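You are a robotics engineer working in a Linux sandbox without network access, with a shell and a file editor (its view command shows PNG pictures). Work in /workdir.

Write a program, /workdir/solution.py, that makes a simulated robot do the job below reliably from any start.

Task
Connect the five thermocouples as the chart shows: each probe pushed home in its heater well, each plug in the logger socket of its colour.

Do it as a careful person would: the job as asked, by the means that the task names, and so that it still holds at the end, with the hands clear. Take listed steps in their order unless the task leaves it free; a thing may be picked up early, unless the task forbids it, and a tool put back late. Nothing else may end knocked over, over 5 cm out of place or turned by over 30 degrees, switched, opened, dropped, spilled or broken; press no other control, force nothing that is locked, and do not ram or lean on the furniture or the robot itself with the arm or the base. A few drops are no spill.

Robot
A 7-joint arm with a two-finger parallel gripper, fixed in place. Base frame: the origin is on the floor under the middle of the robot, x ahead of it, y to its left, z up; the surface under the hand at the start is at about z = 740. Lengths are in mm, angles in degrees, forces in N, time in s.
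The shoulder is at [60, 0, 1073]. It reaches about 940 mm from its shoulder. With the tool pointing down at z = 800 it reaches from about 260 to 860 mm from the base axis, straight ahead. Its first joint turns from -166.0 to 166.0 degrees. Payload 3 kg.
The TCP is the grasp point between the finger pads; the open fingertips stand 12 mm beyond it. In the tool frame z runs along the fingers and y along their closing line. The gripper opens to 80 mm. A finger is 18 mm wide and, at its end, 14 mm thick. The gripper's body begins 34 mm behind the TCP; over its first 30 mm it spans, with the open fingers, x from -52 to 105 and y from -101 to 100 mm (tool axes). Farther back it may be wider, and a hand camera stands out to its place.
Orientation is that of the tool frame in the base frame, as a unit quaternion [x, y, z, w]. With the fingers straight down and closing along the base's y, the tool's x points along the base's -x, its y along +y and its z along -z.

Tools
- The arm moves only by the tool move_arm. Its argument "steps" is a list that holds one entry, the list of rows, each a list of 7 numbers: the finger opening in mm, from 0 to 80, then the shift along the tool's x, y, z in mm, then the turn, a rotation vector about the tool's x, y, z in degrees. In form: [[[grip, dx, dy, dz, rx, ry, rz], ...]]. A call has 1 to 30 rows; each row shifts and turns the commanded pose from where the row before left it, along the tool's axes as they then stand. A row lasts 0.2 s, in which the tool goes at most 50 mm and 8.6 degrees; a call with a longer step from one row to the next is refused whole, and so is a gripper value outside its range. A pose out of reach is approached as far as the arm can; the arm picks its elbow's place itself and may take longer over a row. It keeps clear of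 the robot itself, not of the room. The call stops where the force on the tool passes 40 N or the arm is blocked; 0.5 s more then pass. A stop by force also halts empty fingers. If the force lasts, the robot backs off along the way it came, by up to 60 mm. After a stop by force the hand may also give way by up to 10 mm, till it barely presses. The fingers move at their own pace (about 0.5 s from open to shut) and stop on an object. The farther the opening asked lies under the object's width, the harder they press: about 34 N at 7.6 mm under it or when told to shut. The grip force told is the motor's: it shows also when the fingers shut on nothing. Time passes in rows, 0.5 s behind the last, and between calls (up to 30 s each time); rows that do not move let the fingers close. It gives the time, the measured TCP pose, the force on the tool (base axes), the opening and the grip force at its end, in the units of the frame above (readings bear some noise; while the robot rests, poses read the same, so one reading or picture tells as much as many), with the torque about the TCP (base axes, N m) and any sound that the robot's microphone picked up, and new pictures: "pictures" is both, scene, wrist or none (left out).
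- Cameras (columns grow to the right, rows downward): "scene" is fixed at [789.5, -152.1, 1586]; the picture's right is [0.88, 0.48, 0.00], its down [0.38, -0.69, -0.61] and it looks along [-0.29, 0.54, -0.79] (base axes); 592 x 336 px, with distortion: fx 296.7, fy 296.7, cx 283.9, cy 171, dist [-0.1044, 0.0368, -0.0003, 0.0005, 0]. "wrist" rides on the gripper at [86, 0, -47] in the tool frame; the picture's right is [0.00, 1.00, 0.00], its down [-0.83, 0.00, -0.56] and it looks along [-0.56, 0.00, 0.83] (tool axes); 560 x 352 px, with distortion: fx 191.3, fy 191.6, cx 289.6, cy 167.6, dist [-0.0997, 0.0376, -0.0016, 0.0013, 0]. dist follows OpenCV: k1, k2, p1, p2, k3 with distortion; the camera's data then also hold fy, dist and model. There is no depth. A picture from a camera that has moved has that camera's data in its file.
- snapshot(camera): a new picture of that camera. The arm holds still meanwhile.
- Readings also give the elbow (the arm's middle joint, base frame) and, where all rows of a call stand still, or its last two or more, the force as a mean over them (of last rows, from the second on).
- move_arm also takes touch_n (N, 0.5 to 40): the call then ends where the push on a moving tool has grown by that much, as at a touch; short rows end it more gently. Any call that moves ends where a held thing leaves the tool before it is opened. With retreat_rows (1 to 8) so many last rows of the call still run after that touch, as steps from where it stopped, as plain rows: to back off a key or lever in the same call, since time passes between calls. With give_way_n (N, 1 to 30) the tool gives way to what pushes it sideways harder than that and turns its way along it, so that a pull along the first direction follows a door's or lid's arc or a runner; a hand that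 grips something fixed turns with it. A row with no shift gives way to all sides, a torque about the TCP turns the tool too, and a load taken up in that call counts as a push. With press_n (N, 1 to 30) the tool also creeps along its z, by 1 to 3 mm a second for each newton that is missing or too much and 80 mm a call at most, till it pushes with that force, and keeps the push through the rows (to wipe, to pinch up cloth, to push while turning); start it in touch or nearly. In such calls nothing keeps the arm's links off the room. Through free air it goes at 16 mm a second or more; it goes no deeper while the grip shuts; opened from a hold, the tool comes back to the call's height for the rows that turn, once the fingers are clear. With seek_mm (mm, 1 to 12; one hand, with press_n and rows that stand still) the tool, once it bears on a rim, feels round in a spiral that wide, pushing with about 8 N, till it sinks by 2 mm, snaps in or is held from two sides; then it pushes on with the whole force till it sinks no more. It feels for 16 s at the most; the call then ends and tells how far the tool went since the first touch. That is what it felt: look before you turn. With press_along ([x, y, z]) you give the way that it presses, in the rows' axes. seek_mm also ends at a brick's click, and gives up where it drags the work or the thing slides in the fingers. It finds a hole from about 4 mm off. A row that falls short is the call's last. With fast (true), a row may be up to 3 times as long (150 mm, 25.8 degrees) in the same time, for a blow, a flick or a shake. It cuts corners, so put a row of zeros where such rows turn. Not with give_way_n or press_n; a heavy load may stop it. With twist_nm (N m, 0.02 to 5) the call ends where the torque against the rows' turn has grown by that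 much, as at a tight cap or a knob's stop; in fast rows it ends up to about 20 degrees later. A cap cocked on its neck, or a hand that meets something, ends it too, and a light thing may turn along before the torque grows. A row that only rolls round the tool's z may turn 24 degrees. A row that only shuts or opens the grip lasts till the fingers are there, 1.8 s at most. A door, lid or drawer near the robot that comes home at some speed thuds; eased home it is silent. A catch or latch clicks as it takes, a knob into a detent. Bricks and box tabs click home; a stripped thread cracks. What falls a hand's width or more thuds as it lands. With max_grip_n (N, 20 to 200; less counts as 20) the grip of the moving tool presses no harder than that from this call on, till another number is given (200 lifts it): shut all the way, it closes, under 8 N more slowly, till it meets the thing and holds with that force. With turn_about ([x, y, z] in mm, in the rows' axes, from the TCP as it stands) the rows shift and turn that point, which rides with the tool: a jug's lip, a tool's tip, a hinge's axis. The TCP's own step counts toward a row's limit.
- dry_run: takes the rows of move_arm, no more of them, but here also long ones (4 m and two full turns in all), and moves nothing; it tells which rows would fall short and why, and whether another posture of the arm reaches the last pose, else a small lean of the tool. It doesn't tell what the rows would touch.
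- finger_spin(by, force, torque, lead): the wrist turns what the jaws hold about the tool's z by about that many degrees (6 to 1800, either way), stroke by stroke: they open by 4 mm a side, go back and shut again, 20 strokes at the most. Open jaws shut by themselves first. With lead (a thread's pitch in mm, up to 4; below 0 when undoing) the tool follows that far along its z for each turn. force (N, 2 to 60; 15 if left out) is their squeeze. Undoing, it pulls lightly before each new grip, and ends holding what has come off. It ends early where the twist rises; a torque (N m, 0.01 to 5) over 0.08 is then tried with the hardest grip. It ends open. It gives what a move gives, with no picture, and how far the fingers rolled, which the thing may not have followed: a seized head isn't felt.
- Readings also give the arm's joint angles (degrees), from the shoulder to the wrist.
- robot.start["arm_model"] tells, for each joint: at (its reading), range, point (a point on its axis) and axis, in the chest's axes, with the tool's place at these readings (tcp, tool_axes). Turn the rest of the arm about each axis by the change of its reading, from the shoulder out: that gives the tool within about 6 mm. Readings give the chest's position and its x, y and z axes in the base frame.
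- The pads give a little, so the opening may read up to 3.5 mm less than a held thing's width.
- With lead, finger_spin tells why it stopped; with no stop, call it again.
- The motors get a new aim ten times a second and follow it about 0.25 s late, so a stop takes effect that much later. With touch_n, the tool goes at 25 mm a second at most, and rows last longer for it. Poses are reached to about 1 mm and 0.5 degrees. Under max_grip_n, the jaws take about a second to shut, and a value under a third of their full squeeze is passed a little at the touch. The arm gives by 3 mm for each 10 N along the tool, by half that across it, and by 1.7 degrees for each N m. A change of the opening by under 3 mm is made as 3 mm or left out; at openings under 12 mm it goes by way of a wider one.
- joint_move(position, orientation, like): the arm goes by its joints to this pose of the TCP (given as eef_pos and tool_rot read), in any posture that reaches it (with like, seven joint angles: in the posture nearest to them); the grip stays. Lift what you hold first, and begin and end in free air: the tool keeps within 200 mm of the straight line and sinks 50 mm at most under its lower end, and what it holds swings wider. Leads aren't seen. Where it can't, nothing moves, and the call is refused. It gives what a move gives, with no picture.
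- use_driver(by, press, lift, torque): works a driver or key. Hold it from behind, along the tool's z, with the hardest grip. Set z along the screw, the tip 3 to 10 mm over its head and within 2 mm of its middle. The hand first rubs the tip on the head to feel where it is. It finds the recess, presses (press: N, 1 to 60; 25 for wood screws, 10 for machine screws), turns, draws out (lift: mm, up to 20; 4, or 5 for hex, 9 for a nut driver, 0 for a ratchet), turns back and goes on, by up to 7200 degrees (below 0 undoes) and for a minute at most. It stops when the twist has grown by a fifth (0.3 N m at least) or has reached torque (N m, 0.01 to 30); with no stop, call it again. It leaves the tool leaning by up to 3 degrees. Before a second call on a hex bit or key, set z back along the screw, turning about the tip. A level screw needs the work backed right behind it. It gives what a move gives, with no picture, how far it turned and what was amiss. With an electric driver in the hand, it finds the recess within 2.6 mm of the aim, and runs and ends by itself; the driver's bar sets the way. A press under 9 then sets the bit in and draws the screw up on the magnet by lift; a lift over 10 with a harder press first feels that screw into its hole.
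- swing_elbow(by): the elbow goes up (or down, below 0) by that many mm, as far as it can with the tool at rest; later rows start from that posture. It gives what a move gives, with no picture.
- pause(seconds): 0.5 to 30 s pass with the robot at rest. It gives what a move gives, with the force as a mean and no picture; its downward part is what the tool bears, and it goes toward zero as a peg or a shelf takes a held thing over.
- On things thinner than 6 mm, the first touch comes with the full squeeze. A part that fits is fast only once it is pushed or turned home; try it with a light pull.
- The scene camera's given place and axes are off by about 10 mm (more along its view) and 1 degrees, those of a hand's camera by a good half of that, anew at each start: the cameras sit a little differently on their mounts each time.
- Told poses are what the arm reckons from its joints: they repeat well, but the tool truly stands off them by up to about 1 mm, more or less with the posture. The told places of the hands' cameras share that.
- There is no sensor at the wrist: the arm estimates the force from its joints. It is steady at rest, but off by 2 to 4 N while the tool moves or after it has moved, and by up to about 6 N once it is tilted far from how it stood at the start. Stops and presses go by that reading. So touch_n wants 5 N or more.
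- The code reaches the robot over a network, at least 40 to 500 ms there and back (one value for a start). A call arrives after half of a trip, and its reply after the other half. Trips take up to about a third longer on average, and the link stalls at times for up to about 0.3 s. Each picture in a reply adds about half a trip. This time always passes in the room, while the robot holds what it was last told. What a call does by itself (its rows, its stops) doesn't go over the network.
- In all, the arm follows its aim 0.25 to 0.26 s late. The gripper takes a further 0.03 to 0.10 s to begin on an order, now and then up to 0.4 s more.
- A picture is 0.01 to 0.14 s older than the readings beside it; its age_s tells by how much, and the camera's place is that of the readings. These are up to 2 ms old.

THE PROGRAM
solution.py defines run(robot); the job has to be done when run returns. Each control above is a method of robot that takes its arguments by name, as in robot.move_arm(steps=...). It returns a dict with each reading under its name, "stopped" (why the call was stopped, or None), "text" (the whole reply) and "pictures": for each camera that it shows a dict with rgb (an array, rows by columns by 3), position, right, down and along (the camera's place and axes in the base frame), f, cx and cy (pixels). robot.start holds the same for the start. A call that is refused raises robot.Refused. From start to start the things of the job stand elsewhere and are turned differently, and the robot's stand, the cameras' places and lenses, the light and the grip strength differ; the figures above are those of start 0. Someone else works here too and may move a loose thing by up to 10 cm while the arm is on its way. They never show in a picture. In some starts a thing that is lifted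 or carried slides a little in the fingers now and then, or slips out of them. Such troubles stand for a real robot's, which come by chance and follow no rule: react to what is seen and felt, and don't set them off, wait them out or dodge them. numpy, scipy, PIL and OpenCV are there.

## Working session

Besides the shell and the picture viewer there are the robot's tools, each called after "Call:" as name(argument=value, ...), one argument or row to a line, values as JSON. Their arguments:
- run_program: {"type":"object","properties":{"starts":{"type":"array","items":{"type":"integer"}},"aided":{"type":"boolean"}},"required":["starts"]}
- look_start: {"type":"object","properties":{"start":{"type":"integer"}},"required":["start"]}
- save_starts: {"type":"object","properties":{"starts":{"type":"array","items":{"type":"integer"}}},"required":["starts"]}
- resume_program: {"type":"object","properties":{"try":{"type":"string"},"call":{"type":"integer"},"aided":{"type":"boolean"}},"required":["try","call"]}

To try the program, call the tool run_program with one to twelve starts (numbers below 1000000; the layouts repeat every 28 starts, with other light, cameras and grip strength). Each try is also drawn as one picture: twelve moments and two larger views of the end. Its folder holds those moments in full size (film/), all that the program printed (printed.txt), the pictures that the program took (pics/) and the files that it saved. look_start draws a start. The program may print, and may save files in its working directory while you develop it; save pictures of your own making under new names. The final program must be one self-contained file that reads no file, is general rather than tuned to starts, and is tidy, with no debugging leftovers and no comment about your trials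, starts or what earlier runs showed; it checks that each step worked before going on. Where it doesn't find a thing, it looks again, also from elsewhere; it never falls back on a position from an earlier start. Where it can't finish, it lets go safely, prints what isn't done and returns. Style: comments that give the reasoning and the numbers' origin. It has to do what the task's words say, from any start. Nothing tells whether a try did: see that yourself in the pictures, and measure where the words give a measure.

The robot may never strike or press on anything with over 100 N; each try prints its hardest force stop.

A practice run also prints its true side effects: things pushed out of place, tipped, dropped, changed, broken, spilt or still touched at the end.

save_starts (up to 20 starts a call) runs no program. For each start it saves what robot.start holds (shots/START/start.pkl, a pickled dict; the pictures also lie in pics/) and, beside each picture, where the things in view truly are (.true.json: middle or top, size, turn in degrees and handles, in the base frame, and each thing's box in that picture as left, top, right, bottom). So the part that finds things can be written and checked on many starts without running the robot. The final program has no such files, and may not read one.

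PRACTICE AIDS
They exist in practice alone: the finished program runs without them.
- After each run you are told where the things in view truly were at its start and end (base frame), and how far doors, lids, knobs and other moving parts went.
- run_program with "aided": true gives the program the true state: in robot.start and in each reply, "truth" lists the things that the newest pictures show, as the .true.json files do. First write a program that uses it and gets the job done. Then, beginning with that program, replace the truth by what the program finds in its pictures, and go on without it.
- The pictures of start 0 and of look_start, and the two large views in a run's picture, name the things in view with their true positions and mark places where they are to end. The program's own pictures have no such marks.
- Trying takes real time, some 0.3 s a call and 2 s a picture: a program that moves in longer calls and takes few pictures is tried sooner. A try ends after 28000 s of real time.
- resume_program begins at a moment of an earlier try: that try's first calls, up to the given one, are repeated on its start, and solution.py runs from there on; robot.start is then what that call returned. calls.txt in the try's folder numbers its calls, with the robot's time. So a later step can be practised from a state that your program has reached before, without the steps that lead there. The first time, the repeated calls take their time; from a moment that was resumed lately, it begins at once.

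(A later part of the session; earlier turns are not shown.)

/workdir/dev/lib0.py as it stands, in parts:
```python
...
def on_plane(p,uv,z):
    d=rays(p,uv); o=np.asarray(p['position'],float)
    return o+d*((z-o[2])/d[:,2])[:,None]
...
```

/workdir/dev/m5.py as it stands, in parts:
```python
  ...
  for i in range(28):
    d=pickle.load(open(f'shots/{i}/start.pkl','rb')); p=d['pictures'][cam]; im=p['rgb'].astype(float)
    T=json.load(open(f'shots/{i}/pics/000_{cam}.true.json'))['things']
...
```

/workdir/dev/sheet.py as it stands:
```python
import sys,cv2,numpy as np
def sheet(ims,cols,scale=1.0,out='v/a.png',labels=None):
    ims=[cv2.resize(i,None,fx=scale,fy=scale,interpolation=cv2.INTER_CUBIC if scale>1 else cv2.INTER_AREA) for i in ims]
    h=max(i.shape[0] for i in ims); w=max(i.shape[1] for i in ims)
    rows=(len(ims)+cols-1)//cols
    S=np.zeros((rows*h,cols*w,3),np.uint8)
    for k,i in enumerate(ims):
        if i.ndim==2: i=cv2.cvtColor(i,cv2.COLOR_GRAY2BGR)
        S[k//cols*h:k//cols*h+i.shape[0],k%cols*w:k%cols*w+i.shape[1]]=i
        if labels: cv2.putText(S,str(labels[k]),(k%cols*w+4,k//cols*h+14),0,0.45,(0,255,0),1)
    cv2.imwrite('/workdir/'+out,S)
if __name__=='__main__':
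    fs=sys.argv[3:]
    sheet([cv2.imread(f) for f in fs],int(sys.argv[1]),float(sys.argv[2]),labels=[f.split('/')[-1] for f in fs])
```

View /workdir/v/a.png

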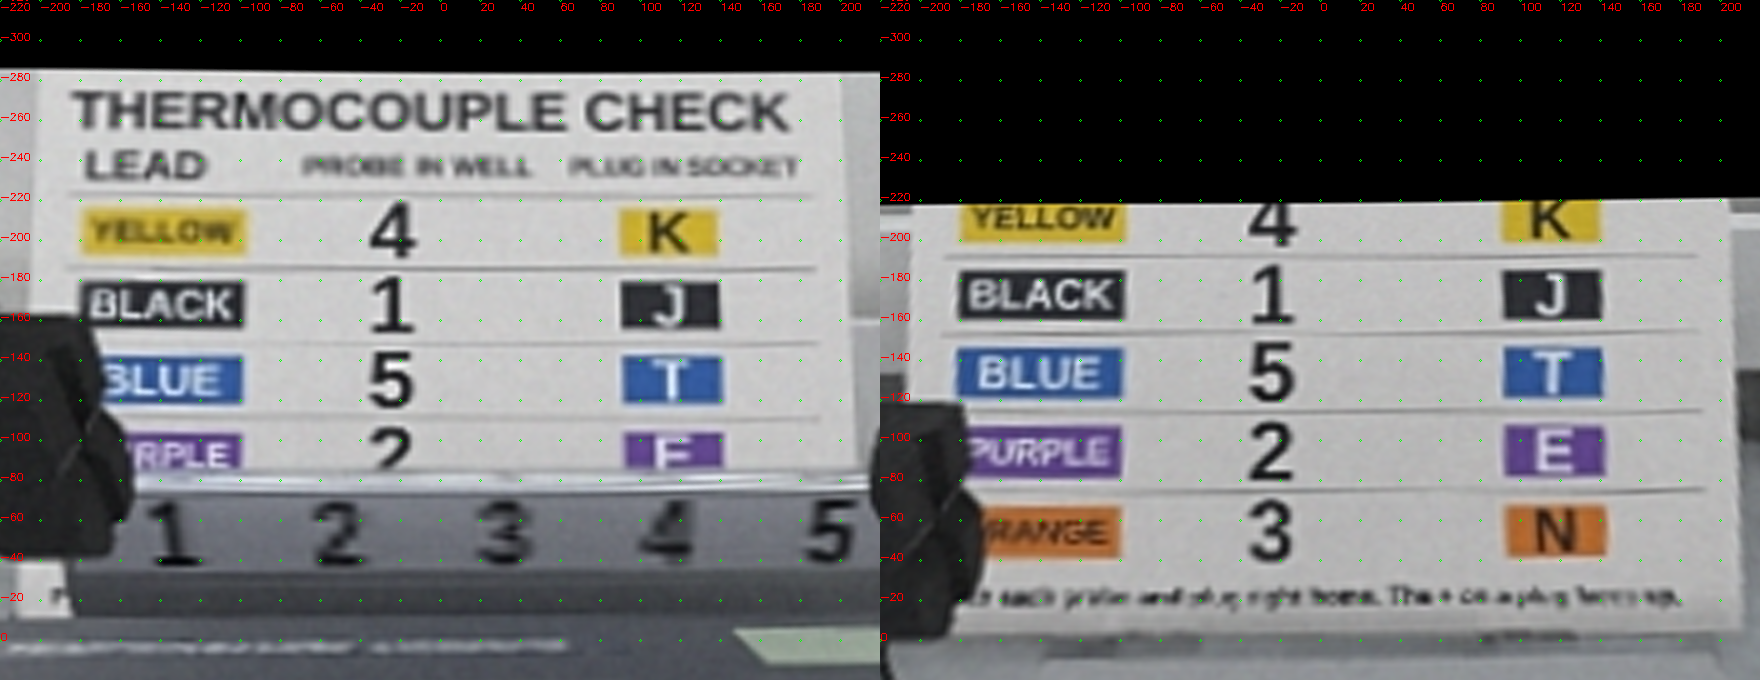

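```bash
mkdir -p /workdir/src; cd /workdir; cat > src/00_head.py <<'EOF'
"""Connect five thermocouples: plugs into the logger, probes into the heater.

Lengths are in mm, angles in degrees, forces in N.
"""
import itertools

import cv2
import numpy as np
from scipy.optimize import least_squares, linear_sum_assignment
from scipy.spatial import cKDTree
from scipy.spatial.transform import Rotation

UP = np.array([0.0, 0.0, 1.0])

# From the robot's description.
TABLE_Z = 740.0
SHOULDER = np.array([60.0, 0.0, 1073.0])
CAMERA_IN_TOOL = np.array([86.0, 0.0, -47.0])
FINGER_TIP = 12.0          # the fingertips stand this far beyond the TCP
FINGER_HALF_WIDTH = 9.0

# Sizes of the equipment, triangulated from hand-camera pictures.
LOGGER_SIZE = (74.0, 256.0, 58.0)      # depth, width, height
SOCKET_PITCH, SOCKET_HEIGHT, PIN_GAP = 47.0, 36.0, 11.1
WELL_PITCH, WELL_HEIGHT = 42.0, 88.3
WELLS_BEHIND_FACE = 136.0              # only centres the search for the wells
CHART_TILT = 28.0
CHART_ROWS = 211.0 - 39.5 * np.arange(5)          # up the board from its foot
CHART_LEAD, CHART_DIGIT, CHART_SOCKET = -143.0, -25.0, 119.0   # columns

# Hues of the lead colours once the grey bench is made neutral.
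HUES = {"yellow": 48.0, "orange": 23.0, "blue": 214.0, "purple": 271.0}
COLOURS = ("black",) + tuple(HUES)


class Trouble(Exception):
    """A step did not work; the caller looks again and tries another way."""


# ---------------------------------------------------------------- geometry

def unit(v):
    return np.asarray(v, float) / (np.linalg.norm(v) + 1e-12)


def level(azimuth):
    """Horizontal unit vector."""
    a = np.radians(azimuth)
    return np.array([np.cos(a), np.sin(a), 0.0])


def azimuth_of(v):
    return float(np.degrees(np.arctan2(v[1], v[0])))


def wrap(angle):
    return (angle + 180.0) % 360.0 - 180.0


def turn(rotation_vector):
    return Rotation.from_rotvec(np.radians(rotation_vector)).as_matrix()


def turn_vector(matrix):
    return np.degrees(Rotation.from_matrix(matrix).as_rotvec())


def angle_between(a, b):
    return float(np.degrees(np.arccos(np.clip(unit(a) @ unit(b), -1, 1))))


def span(low, high, step):
    """Evenly spaced values from low to high, at most step apart."""
    return np.linspace(low, high, int(np.ceil(abs(high - low) / step - 1e-9)) + 1)


class Pose:
    """A frame: origin p, and its axes as the columns of R."""

    def __init__(self, p, R):
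        self.p, self.R = np.array(p, float), np.array(R, float)

    def __matmul__(self, other):
        return Pose(self.p + self.R @ other.p, self.R @ other.R)

    def inverse(self):
        return Pose(-self.R.T @ self.p, self.R.T)

    def at(self, *local):
        return self.p + self.R @ np.array(local, float)

    def to_world(self, points):
        return np.asarray(points, float) @ self.R.T + self.p

    def to_local(self, points):
        return (np.asarray(points, float) - self.p) @ self.R

    def shifted(self, by):
        return Pose(self.p + by, self.R)

    @property
    def x(self):
        return self.R[:, 0]

    @property
    def y(self):
        return self.R[:, 1]

    @property
    def z(self):
        return self.R[:, 2]


def upright(p, azimuth):
    """A frame with z up and x along the azimuth."""
    return Pose(p, turn(UP * azimuth))


def tool_axes(heading, lean=0.0, toward=None):
    """Fingers down and the camera looking along the heading; then the
    fingers are leaned toward an azimuth (the heading if none is given)."""
    toward = heading if toward is None else toward
    down = turn(UP * heading) @ np.diag([-1.0, 1.0, -1.0])
    return turn(level(toward - 90.0) * lean) @ down


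def heading_and_lean(R):
    """Inverse of tool_axes; the lean comes as a rotation vector."""
    lean = unit(np.cross(-UP, R[:, 2])) * angle_between(-UP, R[:, 2])
    return azimuth_of(-(turn(-lean) @ R)[:, 0]), lean


def camera_pose(eye, heading, lean=0.0, toward=None):
    """The tool pose that puts the hand camera at eye."""
    R = tool_axes(heading, lean, toward)
    return Pose(eye - R @ CAMERA_IN_TOOL, R)


EOF
cat > src/10_camera.py <<'EOF'
# ---------------------------------------------------------------- pictures

class View:
    """A picture with its camera. mount corrects the told camera pose."""

    def __init__(self, picture, mount=None, tool=None, opening=80.0):
        self.rgb = np.asarray(picture["rgb"], np.float32)
        axes = np.array([picture[k] for k in ("right", "down", "along")], float).T
        left, _, right = np.linalg.svd(axes)
        self.told = Pose(picture["position"], left @ right)
        self.pose = self.told if mount is None else self.told @ mount
        self.focal = np.array([picture["f"], picture.get("fy", picture["f"])], float)
        self.centre = np.array([picture["cx"], picture["cy"]], float)
        self.dist = np.array(picture.get("dist", np.zeros(5)), float)
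        self.tool, self.opening = tool, opening

    def normalised(self, points):
        """Pinhole coordinates; points behind the camera land far outside."""
        c = self.pose.to_local(points)
        n = np.clip(c[..., :2] / np.maximum(c[..., 2:], 1e-3), -4, 4)
        return np.where(c[..., 2:] > 1e-3, n, 4.0)

    def distorted(self, n):
        k1, k2, p1, p2, k3 = self.dist
        x, y = n[..., 0], n[..., 1]
        r2 = x * x + y * y
        radial = 1 + r2 * (k1 + r2 * (k2 + r2 * k3))
        bent = np.stack([x * radial + 2 * p1 * x * y + p2 * (r2 + 2 * x * x),
                         y * radial + 2 * p2 * x * y + p1 * (r2 + 2 * y * y)], -1)
        return bent * self.focal + self.centre

    def pixels(self, points):
        return self.distorted(self.normalised(points))

    def sample(self, pixels, image=None):
        """Picture values at pixel positions of any shape; 0 off the picture."""
        image = self.rgb if image is None else image
        flat = np.clip(pixels, -9, 9999).reshape(-1, 2).astype(np.float32)
        count = len(flat)
        # remap takes maps of under 32767 columns, hence the folding.
        folded = np.resize(flat, (count // 512 + 1, 512, 2))
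        values = cv2.remap(image, folded, None, cv2.INTER_LINEAR)
        tail = image.shape[2:]
        return values.reshape((-1,) + tail)[:count].reshape(pixels.shape[:-1] + tail)

    def at(self, points, image=None):
        return self.sample(self.pixels(points), image)


def grid(origin, across, down, xs, ys):
    """Points of a plane, laid out as a picture of len(ys) rows."""
    return origin + xs[None, :, None] * across + ys[:, None, None] * down


def hue_and_chroma(rgb):
    """Hue, and the spread of the channels. Mixing with grey keeps the hue."""
    flat = np.ascontiguousarray(rgb, np.float32).reshape(-1, 1, 3)
    hue = cv2.cvtColor(flat, cv2.COLOR_RGB2HSV)[..., 0].reshape(rgb.shape[:-1])
    return hue, rgb.max(-1) - rgb.min(-1)


def name_colours(patches):
    """Names five white-balanced patches, each colour used once."""
    hue, chroma = hue_and_chroma(np.asarray(patches))
    strength = np.clip(chroma / 0.2, 0, 1)
    cost = np.stack([strength] + [1 - strength + np.abs(wrap(hue - h)) / 60
                                  for h in HUES.values()], 1)
    rows, columns = linear_sum_assignment(cost ** 2)
    if cost[rows, columns].max() > 0.8:
        raise Trouble("the five colours cannot be told apart")
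    return [COLOURS[c] for c in columns]


def best_match(image, template):
    """Normalised correlation: best score and where the template's middle lies."""
    scores = cv2.matchTemplate(np.float32(image), np.float32(template), cv2.TM_CCOEFF_NORMED)
    _, score, _, (column, row) = cv2.minMaxLoc(np.nan_to_num(scores))
    return score, (row + template.shape[0] // 2, column + template.shape[1] // 2)


def find_hole(view, guess, across, down, radius, reach):
    """Middle of a dark round hole near guess on a plane, or None."""
    step = 0.25
    xs = span(-reach - radius - 2, reach + radius + 2, step)
    x, y = np.meshgrid(xs, xs)
    bright = view.at(grid(guess, across, down, xs, xs)).max(-1)
    blob = (cv2.GaussianBlur(bright, (0, 0), 0.6 * radius / step)
            - cv2.GaussianBlur(bright, (0, 0), radius / step))
    blob[np.hypot(x, y) > reach] = 0
    cx, cy = x.flat[blob.argmin()], y.flat[blob.argmin()]
    for _ in range(4):
        r = np.hypot(x - cx, y - cy)
        ground = np.median(bright[(r > radius + 1) & (r < radius + 2)])
        core = bright[r < 1.2].mean()
        if core >= 0.8 * ground:
            return None
        weight = np.clip(0.75 * ground + 0.25 * core - bright, 0, None) * (r < radius + 1.5)
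        cx, cy = (weight * x).sum() / weight.sum(), (weight * y).sum() / weight.sum()
    return guess + cx * across + cy * down


EOF
cat > src/20_arm.py <<'EOF'
# ---------------------------------------------------------------- the arm

class Arm:
    """Moves along paths of poses and keeps the latest readings."""

    def __init__(self, robot):
        self.robot = robot
        self.mount = Pose(np.zeros(3), np.eye(3))
        self.grip = float(robot.start["gripper_width"])
        self.heading = 0.0
        self.heard = ""
        self.take(robot.start)
        # The last joint reads 0 when the camera looks away from the shoulder.
        turned = azimuth_of(self.pose.p - SHOULDER) - self.joints[6]
        self.heading = turned + wrap(self.heading - turned)

    def take(self, reply):
        self.reply = reply
        self.pose = Pose(reply["eef_pos"], Rotation.from_quat(reply["tool_rot"]).as_matrix())
        self.force = np.array(reply["wrist_force"], float)
        self.opening = float(reply["gripper_width"])
        self.joints = np.array(reply["joint angles"], float)
        # The heading is not wrapped: it tells which way round the wrist is wound.
        self.heading += wrap(heading_and_lean(self.pose.R)[0] - self.heading)
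        self.heard += str(reply.get("heard") or "")
        return reply

    def rows(self, path, step, swing):
        """Rows along the path, and the heading after each. A stop on the
        path is a Pose, or (Pose, heading) to say which way round to turn."""
        rows, headings = [], []
        last, heading = self.pose, self.heading
        for stop in path:
            goal, wound = stop if isinstance(stop, tuple) else (stop, heading)
            first, lean0 = last, heading_and_lean(last.R)[1]
            facing, lean1 = heading_and_lean(goal.R)
            change = wound + wrap(facing - wound) - heading
            # The 1.15 covers the coupling of lean and heading.
            angle = 1.15 * np.hypot(change, np.linalg.norm(lean1 - lean0))
            count = int(max(1, np.ceil(np.linalg.norm(goal.p - first.p) / step),
                            np.ceil(angle / swing)))
            for t in np.arange(1, count + 1) / count:
                pose = Pose(first.p + t * (goal.p - first.p),
                            turn(lean0 + t * (lean1 - lean0)) @ tool_axes(heading + t * change))
                delta = last.inverse() @ pose
                rows.append([self.grip] + delta.p.tolist() + turn_vector(delta.R).tolist())
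                headings.append(heading + t * change)
                last = pose
            heading += change
        return rows, headings

    def move(self, *path, step=45.0, swing=8.4, settle=0, pictures="none", **options):
        """Follows the path; returns why it was stopped, or None."""
        rows, headings = self.rows(path, step, swing)
        rows += [[self.grip] + [0.0] * 6] * settle
        headings += [headings[-1] if headings else self.heading] * settle
        # 20 rows turn by under 180 degrees, so take() can follow the winding.
        for first in range(0, len(rows), 20):
            last = first + 20 >= len(rows)
            self.take(self.robot.move_arm(steps=[rows[first:first + 20]],
                                          pictures=pictures if last else "none", **options))
            if self.reply["stopped"]:
                break
        return self.reply["stopped"]

    def can_follow(self, *path):
        for coarse in (2, 3, 5, 9):
            rows, _ = self.rows(path, 50.0 * coarse, 8.4 * coarse)
            if len(rows) <= 30:
                break
        try:
            reply = self.robot.dry_run(steps=[rows])
        except self.robot.Refused:
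            return False
        return "row" not in str(reply.get("would fall short") or "")

    def set_grip(self, opening, **options):
        self.grip = float(opening)
        self.move(settle=1, **options)

    def look(self, *path):
        """A hand-camera view at the path's end. Two still rows let the arm
        come to rest, as a picture is older than the pose told with it."""
        if self.move(*path, settle=2, pictures="wrist"):
            raise Trouble("the hand met something on its way to a viewpoint")
        return self.view()

    def view(self):
        picture = (self.reply.get("pictures") or {}).get("wrist")
        if picture is None:
            picture = self.robot.snapshot(camera="wrist")["pictures"]["wrist"]
        return View(picture, self.mount, self.pose, self.opening)


EOF
cat > src/30_bench.py <<'EOF'
# ---------------------------------------------------------------- the bench
# The logger's frame lies on the table under its middle socket, the heater's
# under its middle well; x points away from the sockets' side, y to the left.

SOCKET_HOLES = np.array([[[0.0, (2 - i) * SOCKET_PITCH + side * PIN_GAP / 2, SOCKET_HEIGHT]
                          for side in (1, -1)] for i in range(5)])
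WELLS = np.array([[0.0, (2 - i) * WELL_PITCH, WELL_HEIGHT] for i in range(5)])


def spot_logger(view, around, reach, azimuths, step):
    """Rough logger pose from its lid: dark, with a pale green display at the
    right end. Returns (score, pose), the score being 1 at best."""
    xs = span(-reach, reach, step)
    ground = grid(np.array([around[0], around[1], TABLE_Z + LOGGER_SIZE[2]]),
                  level(0), level(90), xs, xs)
    rgb = view.at(ground)
    shown = rgb.min(-1) > 0
    rgb = np.log(np.where(shown[..., None], rgb, np.median(view.rgb, (0, 1))) + 8)
    grey, green = rgb.mean(-1), rgb[..., 1] - rgb[..., [0, 2]].mean(-1)
    ks = step * np.arange(-(150 // step), 150 // step + 1)
    best = (-1.0, None)
    for azimuth in azimuths:
        x, y, _ = np.moveaxis(upright(np.zeros(3), azimuth).to_local(
            grid(np.zeros(3), level(0), level(90), ks, ks)), -1, 0)
        display = (abs(x - 4) < 12) & (abs(y + 80) < 27)
        lid = (abs(x) < 35) & (abs(y) < 126) & ~((abs(x - 4) < 18) & (abs(y + 80) < 33))
        front = (x < -40) & (x > -50) & (abs(y) < 126)

        def contrast(image, part):
            return cv2.filter2D(image, -1, np.float32(part / part.sum() - lid / lid.sum()))

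        mean = cv2.filter2D(grey, -1, np.float32(lid / lid.sum()))
        spread = cv2.filter2D(grey * grey, -1, np.float32(lid / lid.sum())) - mean ** 2
        # The divisors are the contrasts of a clear view, in log brightness.
        cues = [contrast(grey, display) / 0.8, contrast(green, display) / 0.13,
                contrast(grey, front) / 0.5]
        score = (np.prod(np.tanh(1.5 * np.clip(cues, 0, None)), 0)
                 * np.exp(-np.sqrt(np.clip(spread, 0, None))))
        row, column = np.unravel_index(score.argmax(), score.shape)
        if score[row, column] > best[0]:
            face = ground[row, column] - level(azimuth) * LOGGER_SIZE[0] / 2
            best = (float(score[row, column]), upright(face - UP * LOGGER_SIZE[2], azimuth))
    return best


def see_sockets(view, logger):
    """Pairs of (hole in the logger's frame, its pixel)."""
    xs, ys = span(-140, 140, 0.5), span(-30, 30, 0.5)
    face = grid(logger.at(0, 0, SOCKET_HEIGHT), -logger.y, -UP, xs, ys)
    darkest = view.at(face).min(-1)      # all five colours are dark in this
    x, y = np.meshgrid(span(-120, 120, 0.5), span(-14, 14, 0.5))
    patches = ~((abs((x + SOCKET_PITCH / 2) % SOCKET_PITCH - SOCKET_PITCH / 2) < 17.5)
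                & (abs(y) < 10) & (abs(x) < 112))
    score, (row, column) = best_match(darkest, patches)
    if score < 0.4:
        return []
    found = []
    for holes in SOCKET_HOLES:
        near = grid(face[row, column] + logger.y * holes[:, 1].mean(), -logger.y, -UP,
                    span(-31, 31, 0.5), span(-18, 18, 0.5))
        score, place = best_match(view.at(near).min(-1), patches[:, abs(x[0]) <= 22])
        middles = [find_hole(view, near[place] + logger.y * side * PIN_GAP / 2,
                             -logger.y, -UP, 2.8, 2.5) for side in (1, -1)]
        if score > 0.5 and all(m is not None for m in middles) and np.linalg.norm(
                middles[0] - middles[1] - logger.y * PIN_GAP) < 1.5:
            found += [(hole, view.pixels(m)) for hole, m in zip(holes, middles)]
    return found


def see_wells(view, heater, reach):
    """Pairs of (well in the heater's frame, its pixel). A well is dark inside
    a wholly bright ring, which tells it from the numerals beside it."""
    xs, ys = span(-100 - reach, 100 + reach, 1.0), span(-reach - 25, reach + 25, 1.0)
    top = grid(heater.at(0, 0, WELL_HEIGHT), -heater.y, -heater.x, xs, ys)
    grey = view.at(top).mean(-1)
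    r = np.hypot(*np.meshgrid(np.arange(-12, 13), np.arange(-12, 13)))
    ring = cv2.erode(grey, np.uint8((r > 7.5) & (r < 11)))
    spots = np.clip(1 - grey / (ring + 1), 0, 0.4) * (grey > 0)
    spots = cv2.dilate(spots, np.ones((3, 7), np.uint8))
    best = (0.0, None)
    rows, columns = np.meshgrid(np.flatnonzero(abs(ys) <= reach), np.flatnonzero(abs(xs) <= reach))
    for slant in np.radians(span(-12, 12, 1.0)):
        r = rows[..., None] + np.int32(np.round(-WELLS[:, 1] * np.sin(slant)))
        c = columns[..., None] + np.int32(np.round(-WELLS[:, 1] * np.cos(slant)))
        total = spots[r, c].sum(-1)
        k = np.unravel_index(total.argmax(), total.shape)
        if total[k] > best[0]:
            best = (total[k], top[r[k], c[k]])
    if best[0] < 0.6:
        return []
    middles = [find_hole(view, p, heater.y, heater.x, 3.2, 5.0) for p in best[1]]
    return [(well, view.pixels(m)) for well, m in zip(WELLS, middles) if m is not None]


def adjust(sightings, logger, heater):
    """Fits the hand camera's mount and both boxes' poses to the holes seen.
    sightings holds (view, 0 for the logger or 1 for the heater, pairs)."""
    def unpack(v):
        boxes = [upright(box.p * [1, 1, 0] + [w[0], w[1], TABLE_Z + v[12]], azimuth_of(box.x) + w[2])
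                 for box, w in ((logger, v[6:9]), (heater, v[9:12]))]
        return Pose(v[:3], turn(v[3:6])), boxes

    def misfit(v):
        mount, boxes = unpack(v)
        errors = []
        for view, box, pairs in sightings:
            view.pose = view.told @ mount
            points, pixels = (np.array(a) for a in zip(*pairs))
            errors.append((view.pixels(boxes[box].to_world(points)) - pixels).ravel())
        return np.concatenate(errors)

    # Priors: the mount is off by about 6 mm and 0.6 degrees, the table by
    # little, the boxes by anything; 0.4 px is what a hole's place is good for.
    prior = 0.4 / np.array([6, 6, 6, 0.6, 0.6, 0.6, 99, 99, 30, 99, 99, 30, 0.5])
    fit = least_squares(lambda v: np.r_[misfit(v), v * prior], np.zeros(13),
                        loss="soft_l1", f_scale=0.4)
    mount, (logger, heater) = unpack(fit.x)
    return mount, logger, heater, float(np.median(np.abs(misfit(fit.x))))


def numeral(number):
    """The numerals 1 to 5 as strokes, 29 mm high, at 1 px to the mm."""
    strokes = {
        1: [[(-7, -8), (0, -13), (1, -13), (1, 12)], [(-8, 12), (9, 12)]],
        2: [[(-8, -8), (-5, -12), (0, -13), (5, -12), (8, -7), (5, -1), (-5, 7), (-8, 12), (9, 12)]],
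        3: [[(-8, -9), (-4, -13), (3, -13), (7, -9), (6, -3), (-1, -1), (6, 1), (8, 6),
             (5, 11), (0, 13), (-5, 11), (-8, 8)]],
        4: [[(5, 13), (5, -13), (3, -13), (-9, 6), (10, 6)]],
        5: [[(8, -12), (-6, -12), (-7, 0), (0, -3), (6, -1), (8, 5), (6, 10), (0, 13),
             (-5, 11), (-8, 8)]]}
    image = np.ones((37, 31), np.float32)
    cv2.polylines(image, [np.int32(s) + np.int32([15, 18]) for s in strokes[number]], False, 0, 3)
    return cv2.GaussianBlur(image, (0, 0), 1.5)


def read_chart(view, heater):
    """Returns the chart's pose (the middle of its foot) and {colour: well}."""
    slope = np.array([np.sin(np.radians(CHART_TILT)), 0, np.cos(np.radians(CHART_TILT))])

    def board(across, up):
        return grid(np.zeros(3), level(-90), slope, np.array(across, float),
                    np.array(up, float)).reshape(-1, 3)

    # The ten colour patches (85 and 51 mm wide, 25 high) against the paper.
    edges = np.array([CHART_LEAD - 42, CHART_LEAD + 42, CHART_SOCKET - 25, CHART_SOCKET + 25])
    inward = np.array([1, -1, 1, -1])
    ink = board(edges + 6 * inward, np.r_[CHART_ROWS - 7, CHART_ROWS + 7])
    paper = np.r_[board(edges - 8 * inward, np.r_[CHART_ROWS - 7, CHART_ROWS + 7]),
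                  board(edges + 6 * inward, np.r_[CHART_ROWS - 18, CHART_ROWS + 18])]
    darkest = np.log(view.rgb.min(-1) + 30)
    chroma = view.rgb.max(-1) - view.rgb.min(-1)

    def score(places, azimuth):
        R = turn(UP * azimuth)
        on, off = (view.pixels(places[:, None] + points @ R.T) for points in (ink, paper))
        dark, light = view.sample(on, darkest), view.sample(off, darkest)
        colour = view.sample(on, chroma).mean(1) - view.sample(off, chroma).mean(1)
        return (light.mean(1) - dark.mean(1) - light.std(1) + colour / 100) * (dark.min(1) > 0)

    place, azimuth = heater.at(190, 0, 0), azimuth_of(heater.x)
    for depth, width, swing, step in ((160, 260, 30, 8.0), (12, 12, 4, 1.5)):
        places = grid(place, heater.x, heater.y, span(-depth, depth, step),
                      span(-width, width, step)).reshape(-1, 3)
        azimuths = azimuth + span(-swing, swing, step / 3)
        scores = np.array([score(places, a) for a in azimuths])
        i, j = np.unravel_index(scores.argmax(), scores.shape)
        place, azimuth = places[j], azimuths[i]
    chart = upright(place, azimuth)

    white = np.median(view.at(chart.to_world(paper)), 0)
    colours = name_colours([np.median(view.at(chart.to_world(
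        board(edges + 5 * inward, [row - 7, row, row + 7]))), 0) / white for row in CHART_ROWS])
    likeness = np.zeros((5, 5))
    for i, row in enumerate(CHART_ROWS):
        cell = grid(chart.to_world(board([CHART_DIGIT], [row])[0]), -chart.y,
                    -chart.R @ slope, span(-21, 21, 1.0), span(-23, 23, 1.0))
        likeness[i] = [best_match(view.at(cell).mean(-1), numeral(n))[0] for n in range(1, 6)]
    rows, wells = linear_sum_assignment(-likeness)
    if likeness[rows, wells].min() < 0.6 or (likeness.argmax(1) != wells).sum() > 1:
        raise Trouble("the chart cannot be read from here")
    return chart, dict(zip(colours, wells.tolist()))


class Bench:
    """Finds the logger, heater and chart, and calibrates the hand camera."""

    def __init__(self, arm):
        self.arm = arm
        for guess in self.guesses():
            try:
                self.measure(guess)
                return
            except Trouble as trouble:
                print("looking again:", trouble)
        raise Trouble("the logger, the heater or the chart was not found")

    def guesses(self):
        """Rough logger poses: from the first pictures, then from a sweep."""
        def spot(view):
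            return spot_logger(view, SHOULDER + level(40) * 400, 700, span(-170, 180, 10), 5.0)

        first = [spot(View(p)) for p in self.arm.robot.start["pictures"].values()]
        for score, pose in sorted(first, key=lambda found: -found[0]):
            if score > 0.15:
                yield pose
        ahead = azimuth_of(self.arm.pose.p - SHOULDER)
        for azimuth in ahead + np.array([0, 40, 80, 20, -40, -80]):
            high = Pose(SHOULDER + level(azimuth) * 430, tool_axes(azimuth))
            score, pose = spot(self.arm.look((high, azimuth)))
            if score > 0.15:
                yield pose

    def look_from(self, frame, eye, swing=0.0, lean=0.0):
        heading = azimuth_of(frame.x) + swing
        stop = (camera_pose(frame.at(*eye), heading, lean), heading)
        if not self.arm.can_follow(stop):
            raise Trouble("a viewpoint is out of reach")
        return self.arm.look(stop)

    def measure(self, logger):
        # From 330 mm up the hand clears everything, however poor the guess.
        high = self.look_from(logger, (-130, 0, 330))
        score, logger = spot_logger(high, logger.p, 330, azimuth_of(logger.x) + span(-20, 20, 4), 3.0)
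        score, logger = spot_logger(high, logger.p, 210, azimuth_of(logger.x) + span(-3, 3, 1), 1.5)
        if score < 0.25:
            raise Trouble("no logger where it was expected")
        self.logger, self.heater = logger, logger.shifted(logger.x * WELLS_BEHIND_FACE)
        self.sightings = []
        # Turning the hand between views parts the mount's error from the boxes' places.
        front = self.look_from(self.logger, (-140, 0, 180))
        self.add(front, 0, see_sockets(front, self.logger), 6)
        for eye, swing in (((-115, -75, 180), 35), ((-115, 75, 180), -35)):
            view = self.look_from(self.logger, eye, swing)
            self.add(view, 0, see_sockets(view, self.logger), 4)
        above = self.look_from(self.logger, (35, 0, 235))
        self.add(above, 1, see_wells(above, self.heater, 40), 5)
        high.pose = high.told @ self.arm.mount
        self.add(high, 0, see_sockets(high, self.logger), 0)
        self.add(high, 1, see_wells(high, self.heater, 4), 0)

        beside = [[0, side * 13.5, SOCKET_HEIGHT + z] for side in (1, -1) for z in (-5, 0, 5)]
        white = np.median(front.at(self.logger.to_world(
            [[0, k * SOCKET_PITCH, z] for k in (-1.5, -0.5, 0.5, 1.5) for z in (12, 18)])), 0)
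        names = name_colours([np.median(front.at(self.logger.to_world(beside) + self.logger.y * y), 0)
                              / white for y in SOCKET_HOLES[..., 1].mean(1)])
        self.socket_of = {name: i for i, name in enumerate(names)}
        self.read()

    def add(self, view, box, pairs, needed):
        if len(pairs) < needed:
            raise Trouble("too few socket holes or wells in view")
        if pairs:
            self.sightings.append((view, box, pairs))
            mount, logger, heater, misfit = adjust(self.sightings, self.logger, self.heater)
            if misfit > 0.8:
                raise Trouble("the views of the logger and heater disagree")
            self.arm.mount, self.logger, self.heater, self.misfit = mount, logger, heater, misfit

    def read(self):
        for eye, lean in (((-40, 0, 260), 32), ((-70, 70, 280), 30), ((-70, -70, 280), 30)):
            try:
                self.chart, self.well_of = read_chart(self.look_from(self.heater, eye, 0, lean), self.heater)
                return
            except Trouble as trouble:
                print("looking again:", trouble)
        raise Trouble("the chart was not read")


EOF
cat > dev/dbg.py <<'EOF'


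# ---- development wrapper: records every call
import pickle as _pk, time as _tm, traceback as _tb
class _Rec:
    def __init__(s, robot):
        s._r = robot; s.start = robot.start; s.Refused = robot.Refused; s.log = [('start', {}, robot.start)]; s.t0 = _tm.time()
    def __getattr__(s, name):
        f = getattr(s._r, name)
        def call(**kw):
            t = _tm.time(); rep = f(**kw); s.log.append((name, kw, rep)); n = len(s.log) - 1
            o = {k: v for k, v in kw.items() if k != 'steps' and v != 'none'}
            if name == 'dry_run': s.lines.append('%d dry %s' % (n, rep['text'][:150]))
            elif 'eef_pos' in rep:
                s.lines.append('%d %s n=%d %s t=%.1f real=%.0f p=%s F=%s w=%.1f q=%s %s %s' % (n, name, len(kw.get('steps', [[]])[0]), o, rep['clock'], _tm.time() - s.t0, rep['eef_pos'], rep['wrist_force'], rep['gripper_width'], [int(q) for q in rep['joint angles']], rep.get('heard') or '', (rep['stopped'] or '')[:70]))
            return rep
        return call
    lines = []
_print = print
def print(*a):
    _Rec.lines.append('>> ' + ' '.join(str(x) for x in a))
_run = run
def run(robot):
    rec = _Rec(robot)
    try:
        _run(rec)
    except Exception:
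        _Rec.lines.append(_tb.format_exc()); _print('CRASH', _tb.format_exc()[-300:])
    finally:
        for _, _, rep in rec.log:
            for p in (rep.get('pictures') or {}).values():
                if 'rgb' in p: p['png'] = cv2.imencode('.png', p.pop('rgb'))[1]
        _pk.dump(rec.log, open('log.pkl', 'wb'))
        open('trace.txt', 'w').write('\n'.join(_Rec.lines) + '\n')
        _print([l for l in _Rec.lines if l.startswith('>>')][-1:][0][:200], 'real %.0f' % (_tm.time() - rec.t0))
EOF
cat > dev/off.py <<'EOF'
import sys,pickle,glob,json,time
sys.path.insert(0,'/workdir/dev')
from sheet import sheet
for _f in sorted(glob.glob('/workdir/src/*.py')): exec(compile(open(_f).read(),_f,'exec'))
def load(run):
    L=pickle.load(open(glob.glob(f'/workdir/runs/{int(run):03d}_*/log.pkl')[0],'rb'))
    for _,_,rep in L:
        for p in (rep.get('pictures') or {}).values():
            if 'png' in p: p['rgb']=cv2.imdecode(p['png'],1)
    return L
def wview(rep,mount=None):
    return View(rep['pictures']['wrist'],mount,Pose(rep['eef_pos'],Rotation.from_quat(rep['tool_rot']).as_matrix()),rep['gripper_width'])
def bgr(a): return np.uint8(np.clip(a,0,255))[...,::-1].copy()
EOF
cat > dev/t1.py <<'EOF'
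from off import *
for i in range(28):
    d=pickle.load(open(f'/workdir/shots/{i}/start.pkl','rb')); t=time.time(); s=''
    for c,p in d['pictures'].items():
        sc,P=spot_logger(View(p), SHOULDER + level(40) * 400, 700, span(-170, 180, 10), 5.0)
        s+=' %s %.2f %s %.0f'%(c,sc,P.p[:2].round(),azimuth_of(P.x))
    print(i,s,'%.1fs'%(time.time()-t))
EOF
python3 dev/t1.py
```

```text
0  scene 0.50 [483. 393.] 40 wrist 0.46 [443. 383.] 40 1.0s
1  scene 0.43 [408. 454.] 50 wrist 0.43 [408. 448.] 40 1.0s
2  scene 0.35 [553. 414.] 50 wrist 0.40 [553. 374.] 50 1.0s
3  scene 0.41 [563. 448.] 40 wrist 0.38 [568. 399.] 50 1.0s
4  scene 0.44 [805. 920.] 120 wrist 0.45 [508. 418.] 40 1.0s
5  scene 0.44 [433. 328.] 40 wrist 0.37 [438. 333.] 40 1.0s
6  scene 0.40 [463. 373.] 40 wrist 0.43 [473. 373.] 40 1.0s
7  scene 0.44 [458. 298.] 40 wrist 0.46 [473. 313.] 40 1.1s
8  scene 0.44 [-357.  544.] 50 wrist 0.48 [403. 438.] 40 1.0s
9  scene 0.49 [513. 368.] 40 wrist 0.47 [503. 334.] 50 1.0s
10  scene 0.40 [-37. 236.] -40 wrist 0.41 [628. 369.] 50 1.0s
11  scene 0.44 [448. 384.] 50 wrist 0.34 [ 723. -374.] -40 1.0s
12  scene 0.36 [394. 422.] 70 wrist 0.44 [543. 383.] 40 1.0s
13  scene 0.49 [543. 479.] 50 wrist 0.43 [563. 439.] 50 1.0s
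14  scene 0.45 [423. 379.] 50 wrist 0.26 [408. 388.] 40 1.0s
15  scene 0.43 [513. 478.] 40 wrist 0.42 [ 523. -205.] -50 1.0s
16  scene 0.42 [543. 379.] 50 wrist 0.41 [548. 373.] 40 1.0s
17  scene 0.44 [583. 323.] 40 wrist 0.43 [563. 343.] 40 1.0s
18  scene 0.45 [568. 378.] 40 wrist 0.45 [533. 383.] 40 1.0s
19  scene 0.42 [-357.  709.] 50 wrist 0.40 [613. 373.] 40 1.1s
20  scene 0.43 [493. 339.] 50 wrist 0.45 [508. 353.] 40 1.0s
21  scene 0.42 [498. 393.] 40 wrist 0.42 [ 508. -255.] -50 1.0s
22  scene 0.45 [-357.  659.] 50 wrist 0.39 [ 468. -139.] -40 1.0s
23  scene 0.44 [488. 404.] 50 wrist 0.41 [468. 383.] 40 1.0s
24  scene 0.45 [398. 399.] 50 wrist 0.39 [408. 378.] 40 1.0s
25  scene 0.46 [473. 449.] 50 wrist 0.44 [493. 434.] 50 1.0s
26  scene 0.35 [413. 373.] 40 wrist 0.39 [393. 364.] 50 1.0s
27  scene 0.45 [588. 429.] 50 wrist 0.44 [573. 408.] 40 1.0s
```

```bash
cd /workdir; python3 - <<'EOF'
s=open('src/30_bench.py').read()
a=s.index("    grey, green = rgb.mean(-1)"); b=s.index("        row, column = np.unravel_index(score.argmax()")
s=s[:a]+'''    grey, green = rgb.mean(-1), rgb[..., 1] - rgb[..., [0, 2]].mean(-1)
    outward = (ground - SHOULDER)[..., :2]
    distance = np.linalg.norm(outward, axis=-1)
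    ks = step * np.arange(-(150 // step), 150 // step + 1)

    def mean(image, part):
        return cv2.filter2D(image, -1, np.float32(part / part.sum()))

    best = (-1.0, None)
    for azimuth in azimuths:
        x, y, _ = np.moveaxis(upright(np.zeros(3), azimuth).to_local(
            grid(np.zeros(3), level(0), level(90), ks, ks)), -1, 0)
        display = (abs(x - 4) < 12) & (abs(y + 80) < 27)
        lid = (abs(x) < 35) & (abs(y) < 126) & ~((abs(x - 4) < 18) & (abs(y + 80) < 33))
        front = (x < -40) & (x > -50) & (abs(y) < 126)
        sides = [lid & side for side in (y > -47, y < -113, (y < -47) & (x > 22), (y < -47) & (x < -14))]
        shade = mean(grey, lid)
        # The divisors are the contrasts of a clear view, in log brightness.
        cues = [(mean(grey, display) - np.max([mean(grey, side) for side in sides], 0)) / 0.6,
                (mean(green, display) - np.max([mean(green, side) for side in sides], 0)) / 0.1,
                (mean(grey, front) - shade) / 0.35]
        uneven = np.sqrt(np.clip(mean(grey * grey, lid) - shade ** 2, 0, None))
        usable = (distance > 300) & (distance < 850) & (outward @ level(azimuth)[:2] > 0.3 * distance)
        score = np.prod(np.tanh(1.5 * np.clip(cues, 0, None)), 0) * np.exp(-2 * uneven) * usable
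'''+s[b:]
s=s.replace("spot_logger(view, SHOULDER + level(40) * 400, 700, span(-170, 180, 10), 5.0)","spot_logger(view, SHOULDER, 1000, span(-174, 180, 6), 5.0)")
open('src/30_bench.py','w').write(s)
EOF
sed -i 's/SHOULDER + level(40) \* 400, 700, span(-170, 180, 10), 5.0/SHOULDER, 1000, span(-174, 180, 6), 5.0/' dev/t1.py; python3 dev/t1.py | paste - - 
cat > dev/main1.py <<'EOF'
def run(robot):
    arm = Arm(robot)
    b = Bench(arm)
    for eye, swing in (((20, 290, 300), 0), ((20, -290, 300), 0)):
        b.look_from(b.logger, eye, swing, -10)
    f = lambda P: (b.logger.to_local(P.p)[:2].round(1).tolist(), round(azimuth_of(P.x) - azimuth_of(b.logger.x), 1))
    print(b.logger.p.round(1), round(azimuth_of(b.logger.x), 1), f(b.heater), f(b.chart), arm.mount.p.round(1), turn_vector(arm.mount.R).round(1), round(b.misfit, 2), ''.join(c[2] + str(w + 1) for c, w in b.well_of.items()), ''.join(c[2] for c in b.socket_of), [len(s[2]) for s in b.sightings])
EOF
cat src/*.py dev/main1.py dev/dbg.py > solution.py
```

```text
0  scene 0.60 [483. 395.] 42 wrist 0.53 [443. 385.] 42 13.6s	1  scene 0.60 [408. 465.] 42 wrist 0.58 [408. 450.] 42 13.6s
2  scene 0.44 [555. 418.] 48 wrist 0.52 [555. 373.] 48 13.2s	3  scene 0.57 [563. 445.] 42 wrist 0.43 [570. 403.] 48 13.5s
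4  scene 0.52 [530. 413.] 48 wrist 0.57 [513. 415.] 42 13.2s	5  scene 0.53 [428. 330.] 42 wrist 0.55 [438. 330.] 42 13.3s
6  scene 0.58 [463. 370.] 42 wrist 0.51 [473. 375.] 42 13.2s	7  scene 0.57 [458. 300.] 42 wrist 0.56 [473. 310.] 42 13.6s
8  scene 0.52 [410. 423.] 48 wrist 0.58 [403. 440.] 42 13.6s	9  scene 0.60 [513. 365.] 42 wrist 0.54 [508. 340.] 42 13.5s
10  scene 0.38 [605. 458.] 48 wrist 0.51 [630. 368.] 48 13.6s	11  scene 0.55 [450. 388.] 48 wrist 0.26 [438. 405.] 42 13.2s
12  scene 0.28 [608. 360.] 54 wrist 0.57 [543. 380.] 42 13.2s	13  scene 0.59 [545. 483.] 48 wrist 0.41 [565. 438.] 48 13.2s
14  scene 0.53 [420. 383.] 48 wrist 0.39 [410. 378.] 48 13.2s	15  scene 0.60 [513. 480.] 42 wrist 0.50 [523. 480.] 42 13.4s
16  scene 0.52 [545. 383.] 48 wrist 0.53 [550. 368.] 48 13.3s	17  scene 0.59 [583. 320.] 42 wrist 0.48 [563. 345.] 42 13.0s
18  scene 0.56 [568. 380.] 42 wrist 0.55 [533. 380.] 42 13.0s	19  scene 0.53 [593. 360.] 42 wrist 0.52 [613. 370.] 42 13.4s
20  scene 0.57 [490. 343.] 48 wrist 0.59 [505. 348.] 48 13.4s	21  scene 0.57 [498. 390.] 42 wrist 0.43 [535. 398.] 48 13.3s
22  scene 0.53 [483. 445.] 42 wrist 0.42 [458. 450.] 42 13.1s	23  scene 0.54 [490. 408.] 48 wrist 0.53 [468. 380.] 42 13.1s
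24  scene 0.57 [395. 403.] 48 wrist 0.45 [410. 368.] 48 13.0s	25  scene 0.59 [473. 460.] 42 wrist 0.50 [495. 433.] 48 12.4s
26  scene 0.49 [413. 370.] 42 wrist 0.57 [398. 370.] 42 12.1s	27  scene 0.53 [590. 433.] 48 wrist 0.48 [578. 405.] 42 12.6s
```

Call:
run_program(
  starts=[1,2,9],
  aided=true,
)

```text
start 1: the program ran to its end; ended at 91 s after 26 calls; force stops 0; side effects: none; picture: runs/008_start1/film.png
truly, at the start (base frame, mm): yellow thermocouple lead middle [569.0, 83.0, 742.0]; thermocouple plug middle [610.0, 213.0, 746.0], turned -27.0 degrees; thermocouple probe middle [652.0, 198.0, 747.0], turned -27.0 degrees; black thermocouple lead middle [151.0, 481.0, 741.0]; thermocouple plug middle [271.0, 547.0, 746.0], turned -52.0 degrees; thermocouple probe middle [247.0, 585.0, 747.0], turned -52.0 degrees; blue thermocouple lead middle [99.0, 676.0, 742.0]; thermocouple plug middle [200.0, 766.0, 746.0], turned -39.0 degrees; thermocouple probe middle [169.0, 798.0, 747.0], turned -39.0 degrees; purple thermocouple lead middle [533.0, 274.0, 742.0]; thermocouple plug middle [623.0, 376.0, 746.0], turned -50.0 degrees; thermocouple probe middle [655.0, 345.0, 747.0], turned -50.0 degrees; orange thermocouple lead middle [246.0, 667.0, 742.0]; thermocouple plug middle [339.0, 769.0, 746.0], turned -29.0 degrees; thermocouple probe middle [303.0, 795.0, 747.0], turned -29.0 degrees
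truly, at the end (base frame, mm): yellow thermocouple lead middle [569.0, 83.0, 742.0]; thermocouple plug middle [610.0, 213.0, 746.0], turned -27.0 degrees; thermocouple probe middle [652.0, 198.0, 747.0], turned -27.0 degrees; black thermocouple lead middle [151.0, 481.0, 741.0]; thermocouple plug middle [271.0, 547.0, 746.0], turned -52.0 degrees; thermocouple probe middle [247.0, 585.0, 747.0], turned -52.0 degrees; blue thermocouple lead middle [99.0, 676.0, 742.0]; thermocouple plug middle [200.0, 766.0, 746.0], turned -39.0 degrees; thermocouple probe middle [169.0, 798.0, 747.0], turned -39.0 degrees; purple thermocouple lead middle [533.0, 274.0, 742.0]; thermocouple plug middle [623.0, 376.0, 746.0], turned -50.0 degrees; thermocouple probe middle [655.0, 345.0, 747.0], turned -50.0 degrees; orange thermocouple lead middle [246.0, 667.0, 742.0]; thermocouple plug middle [339.0, 769.0, 746.0], turned -29.0 degrees; thermocouple probe middle [303.0, 795.0, 747.0], turned -29.0 degrees
CRASH lution.py", line 638, in run
    _run(rec)
    ~~~~^^^^^
  File "solution.py", line 608, in run
    b = Bench(arm)
  File "solution.py", line 532, in __init__
    raise Trouble("the logger, the heater or the chart was not found")
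<run_path>.Trouble: the logger, the heater or the chart was not found

>> looking again: the views of the logger and heater disagree real 107

start 2: the program ran to its end; ended at 14 s after 3 calls; force stops 0; side effects: none; picture: runs/008_start2/film.png
truly, at the start (base frame, mm): yellow thermocouple lead middle [776.0, 121.0, 742.0]; thermocouple plug middle [821.0, 250.0, 746.0], turned -29.0 degrees; thermocouple probe middle [862.0, 233.0, 747.0], turned -29.0 degrees; black thermocouple lead middle [350.0, 470.0, 742.0]; thermocouple plug middle [462.0, 549.0, 746.0], turned -46.0 degrees; thermocouple probe middle [434.0, 584.0, 747.0], turned -46.0 degrees; blue thermocouple lead middle [139.0, 640.0, 742.0]; thermocouple plug middle [271.0, 675.0, 746.0], turned -66.0 degrees; thermocouple probe middle [258.0, 717.0, 747.0], turned -66.0 degrees; purple thermocouple lead middle [681.0, 254.0, 742.0]; thermocouple plug middle [782.0, 345.0, 746.0], turned -57.0 degrees; thermocouple probe middle [810.0, 311.0, 747.0], turned -57.0 degrees; orange thermocouple lead middle [286.0, 629.0, 742.0]; thermocouple plug middle [420.0, 649.0, 746.0], turned -75.0 degrees; thermocouple probe middle [414.0, 693.0, 747.0], turned -75.0 degrees
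truly, at the end (base frame, mm): yellow thermocouple lead middle [776.0, 121.0, 742.0]; thermocouple plug middle [821.0, 250.0, 746.0], turned -29.0 degrees; thermocouple probe middle [862.0, 233.0, 747.0], turned -29.0 degrees; black thermocouple lead middle [350.0, 470.0, 742.0]; thermocouple plug middle [462.0, 549.0, 746.0], turned -46.0 degrees; thermocouple probe middle [434.0, 584.0, 747.0], turned -46.0 degrees; blue thermocouple lead middle [139.0, 640.0, 742.0]; thermocouple plug middle [271.0, 675.0, 746.0], turned -66.0 degrees; thermocouple probe middle [258.0, 717.0, 747.0], turned -66.0 degrees; purple thermocouple lead middle [681.0, 254.0, 742.0]; thermocouple plug middle [782.0, 345.0, 746.0], turned -57.0 degrees; thermocouple probe middle [810.0, 311.0, 747.0], turned -57.0 degrees; orange thermocouple lead middle [286.0, 629.0, 742.0]; thermocouple plug middle [420.0, 649.0, 746.0], turned -75.0 degrees; thermocouple probe middle [414.0, 693.0, 747.0], turned -75.0 degrees
CRASH kw, rep)); n = len(s.log) - 1
                          ~^^^^^^
           ~~~~~~~~~~~~^^
Refused: 80.1 is not a number from 0 to 80

>> looking again: a viewpoint is out of reach real 20

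start 9: the program ran to its end; ended at 13 s after 3 calls; force stops 0; side effects: none; picture: runs/008_start9/film.png
truly, at the start (base frame, mm): yellow thermocouple lead middle [746.0, 220.0, 742.0]; thermocouple plug middle [824.0, 332.0, 746.0], turned -69.0 degrees; thermocouple probe middle [845.0, 292.0, 747.0], turned -69.0 degrees; black thermocouple lead middle [355.0, 281.0, 742.0]; thermocouple plug middle [402.0, 409.0, 746.0], turned -11.0 degrees; thermocouple probe middle [360.0, 423.0, 747.0], turned -11.0 degrees; blue thermocouple lead middle [167.0, 551.0, 742.0]; thermocouple plug middle [263.0, 648.0, 746.0], turned -35.0 degrees; thermocouple probe middle [230.0, 678.0, 747.0], turned -35.0 degrees; purple thermocouple lead middle [572.0, 167.0, 742.0]; thermocouple plug middle [688.0, 239.0, 746.0], turned -67.0 degrees; thermocouple probe middle [710.0, 201.0, 747.0], turned -67.0 degrees; orange thermocouple lead middle [376.0, 580.0, 742.0]; thermocouple plug middle [458.0, 689.0, 746.0], turned -28.0 degrees; thermocouple probe middle [422.0, 714.0, 747.0], turned -28.0 degrees
truly, at the end (base frame, mm): yellow thermocouple lead middle [746.0, 220.0, 742.0]; thermocouple plug middle [824.0, 332.0, 746.0], turned -69.0 degrees; thermocouple probe middle [845.0, 292.0, 747.0], turned -69.0 degrees; black thermocouple lead middle [355.0, 281.0, 742.0]; thermocouple plug middle [402.0, 409.0, 746.0], turned -11.0 degrees; thermocouple probe middle [360.0, 423.0, 747.0], turned -11.0 degrees; blue thermocouple lead middle [167.0, 551.0, 742.0]; thermocouple plug middle [263.0, 648.0, 746.0], turned -35.0 degrees; thermocouple probe middle [230.0, 678.0, 747.0], turned -35.0 degrees; purple thermocouple lead middle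 [572.0, 167.0, 742.0]; thermocouple plug middle [688.0, 239.0, 746.0], turned -67.0 degrees; thermocouple probe middle [710.0, 201.0, 747.0], turned -67.0 degrees; orange thermocouple lead middle [376.0, 580.0, 742.0]; thermocouple plug middle [458.0, 689.0, 746.0], turned -28.0 degrees; thermocouple probe middle [422.0, 714.0, 747.0], turned -28.0 degrees
CRASH kw, rep)); n = len(s.log) - 1
                          ~^^^^^^
           ~~~~~~~~~~~~^^
Refused: 80.1 is not a number from 0 to 80

>> looking again: a viewpoint is out of reach real 19
```

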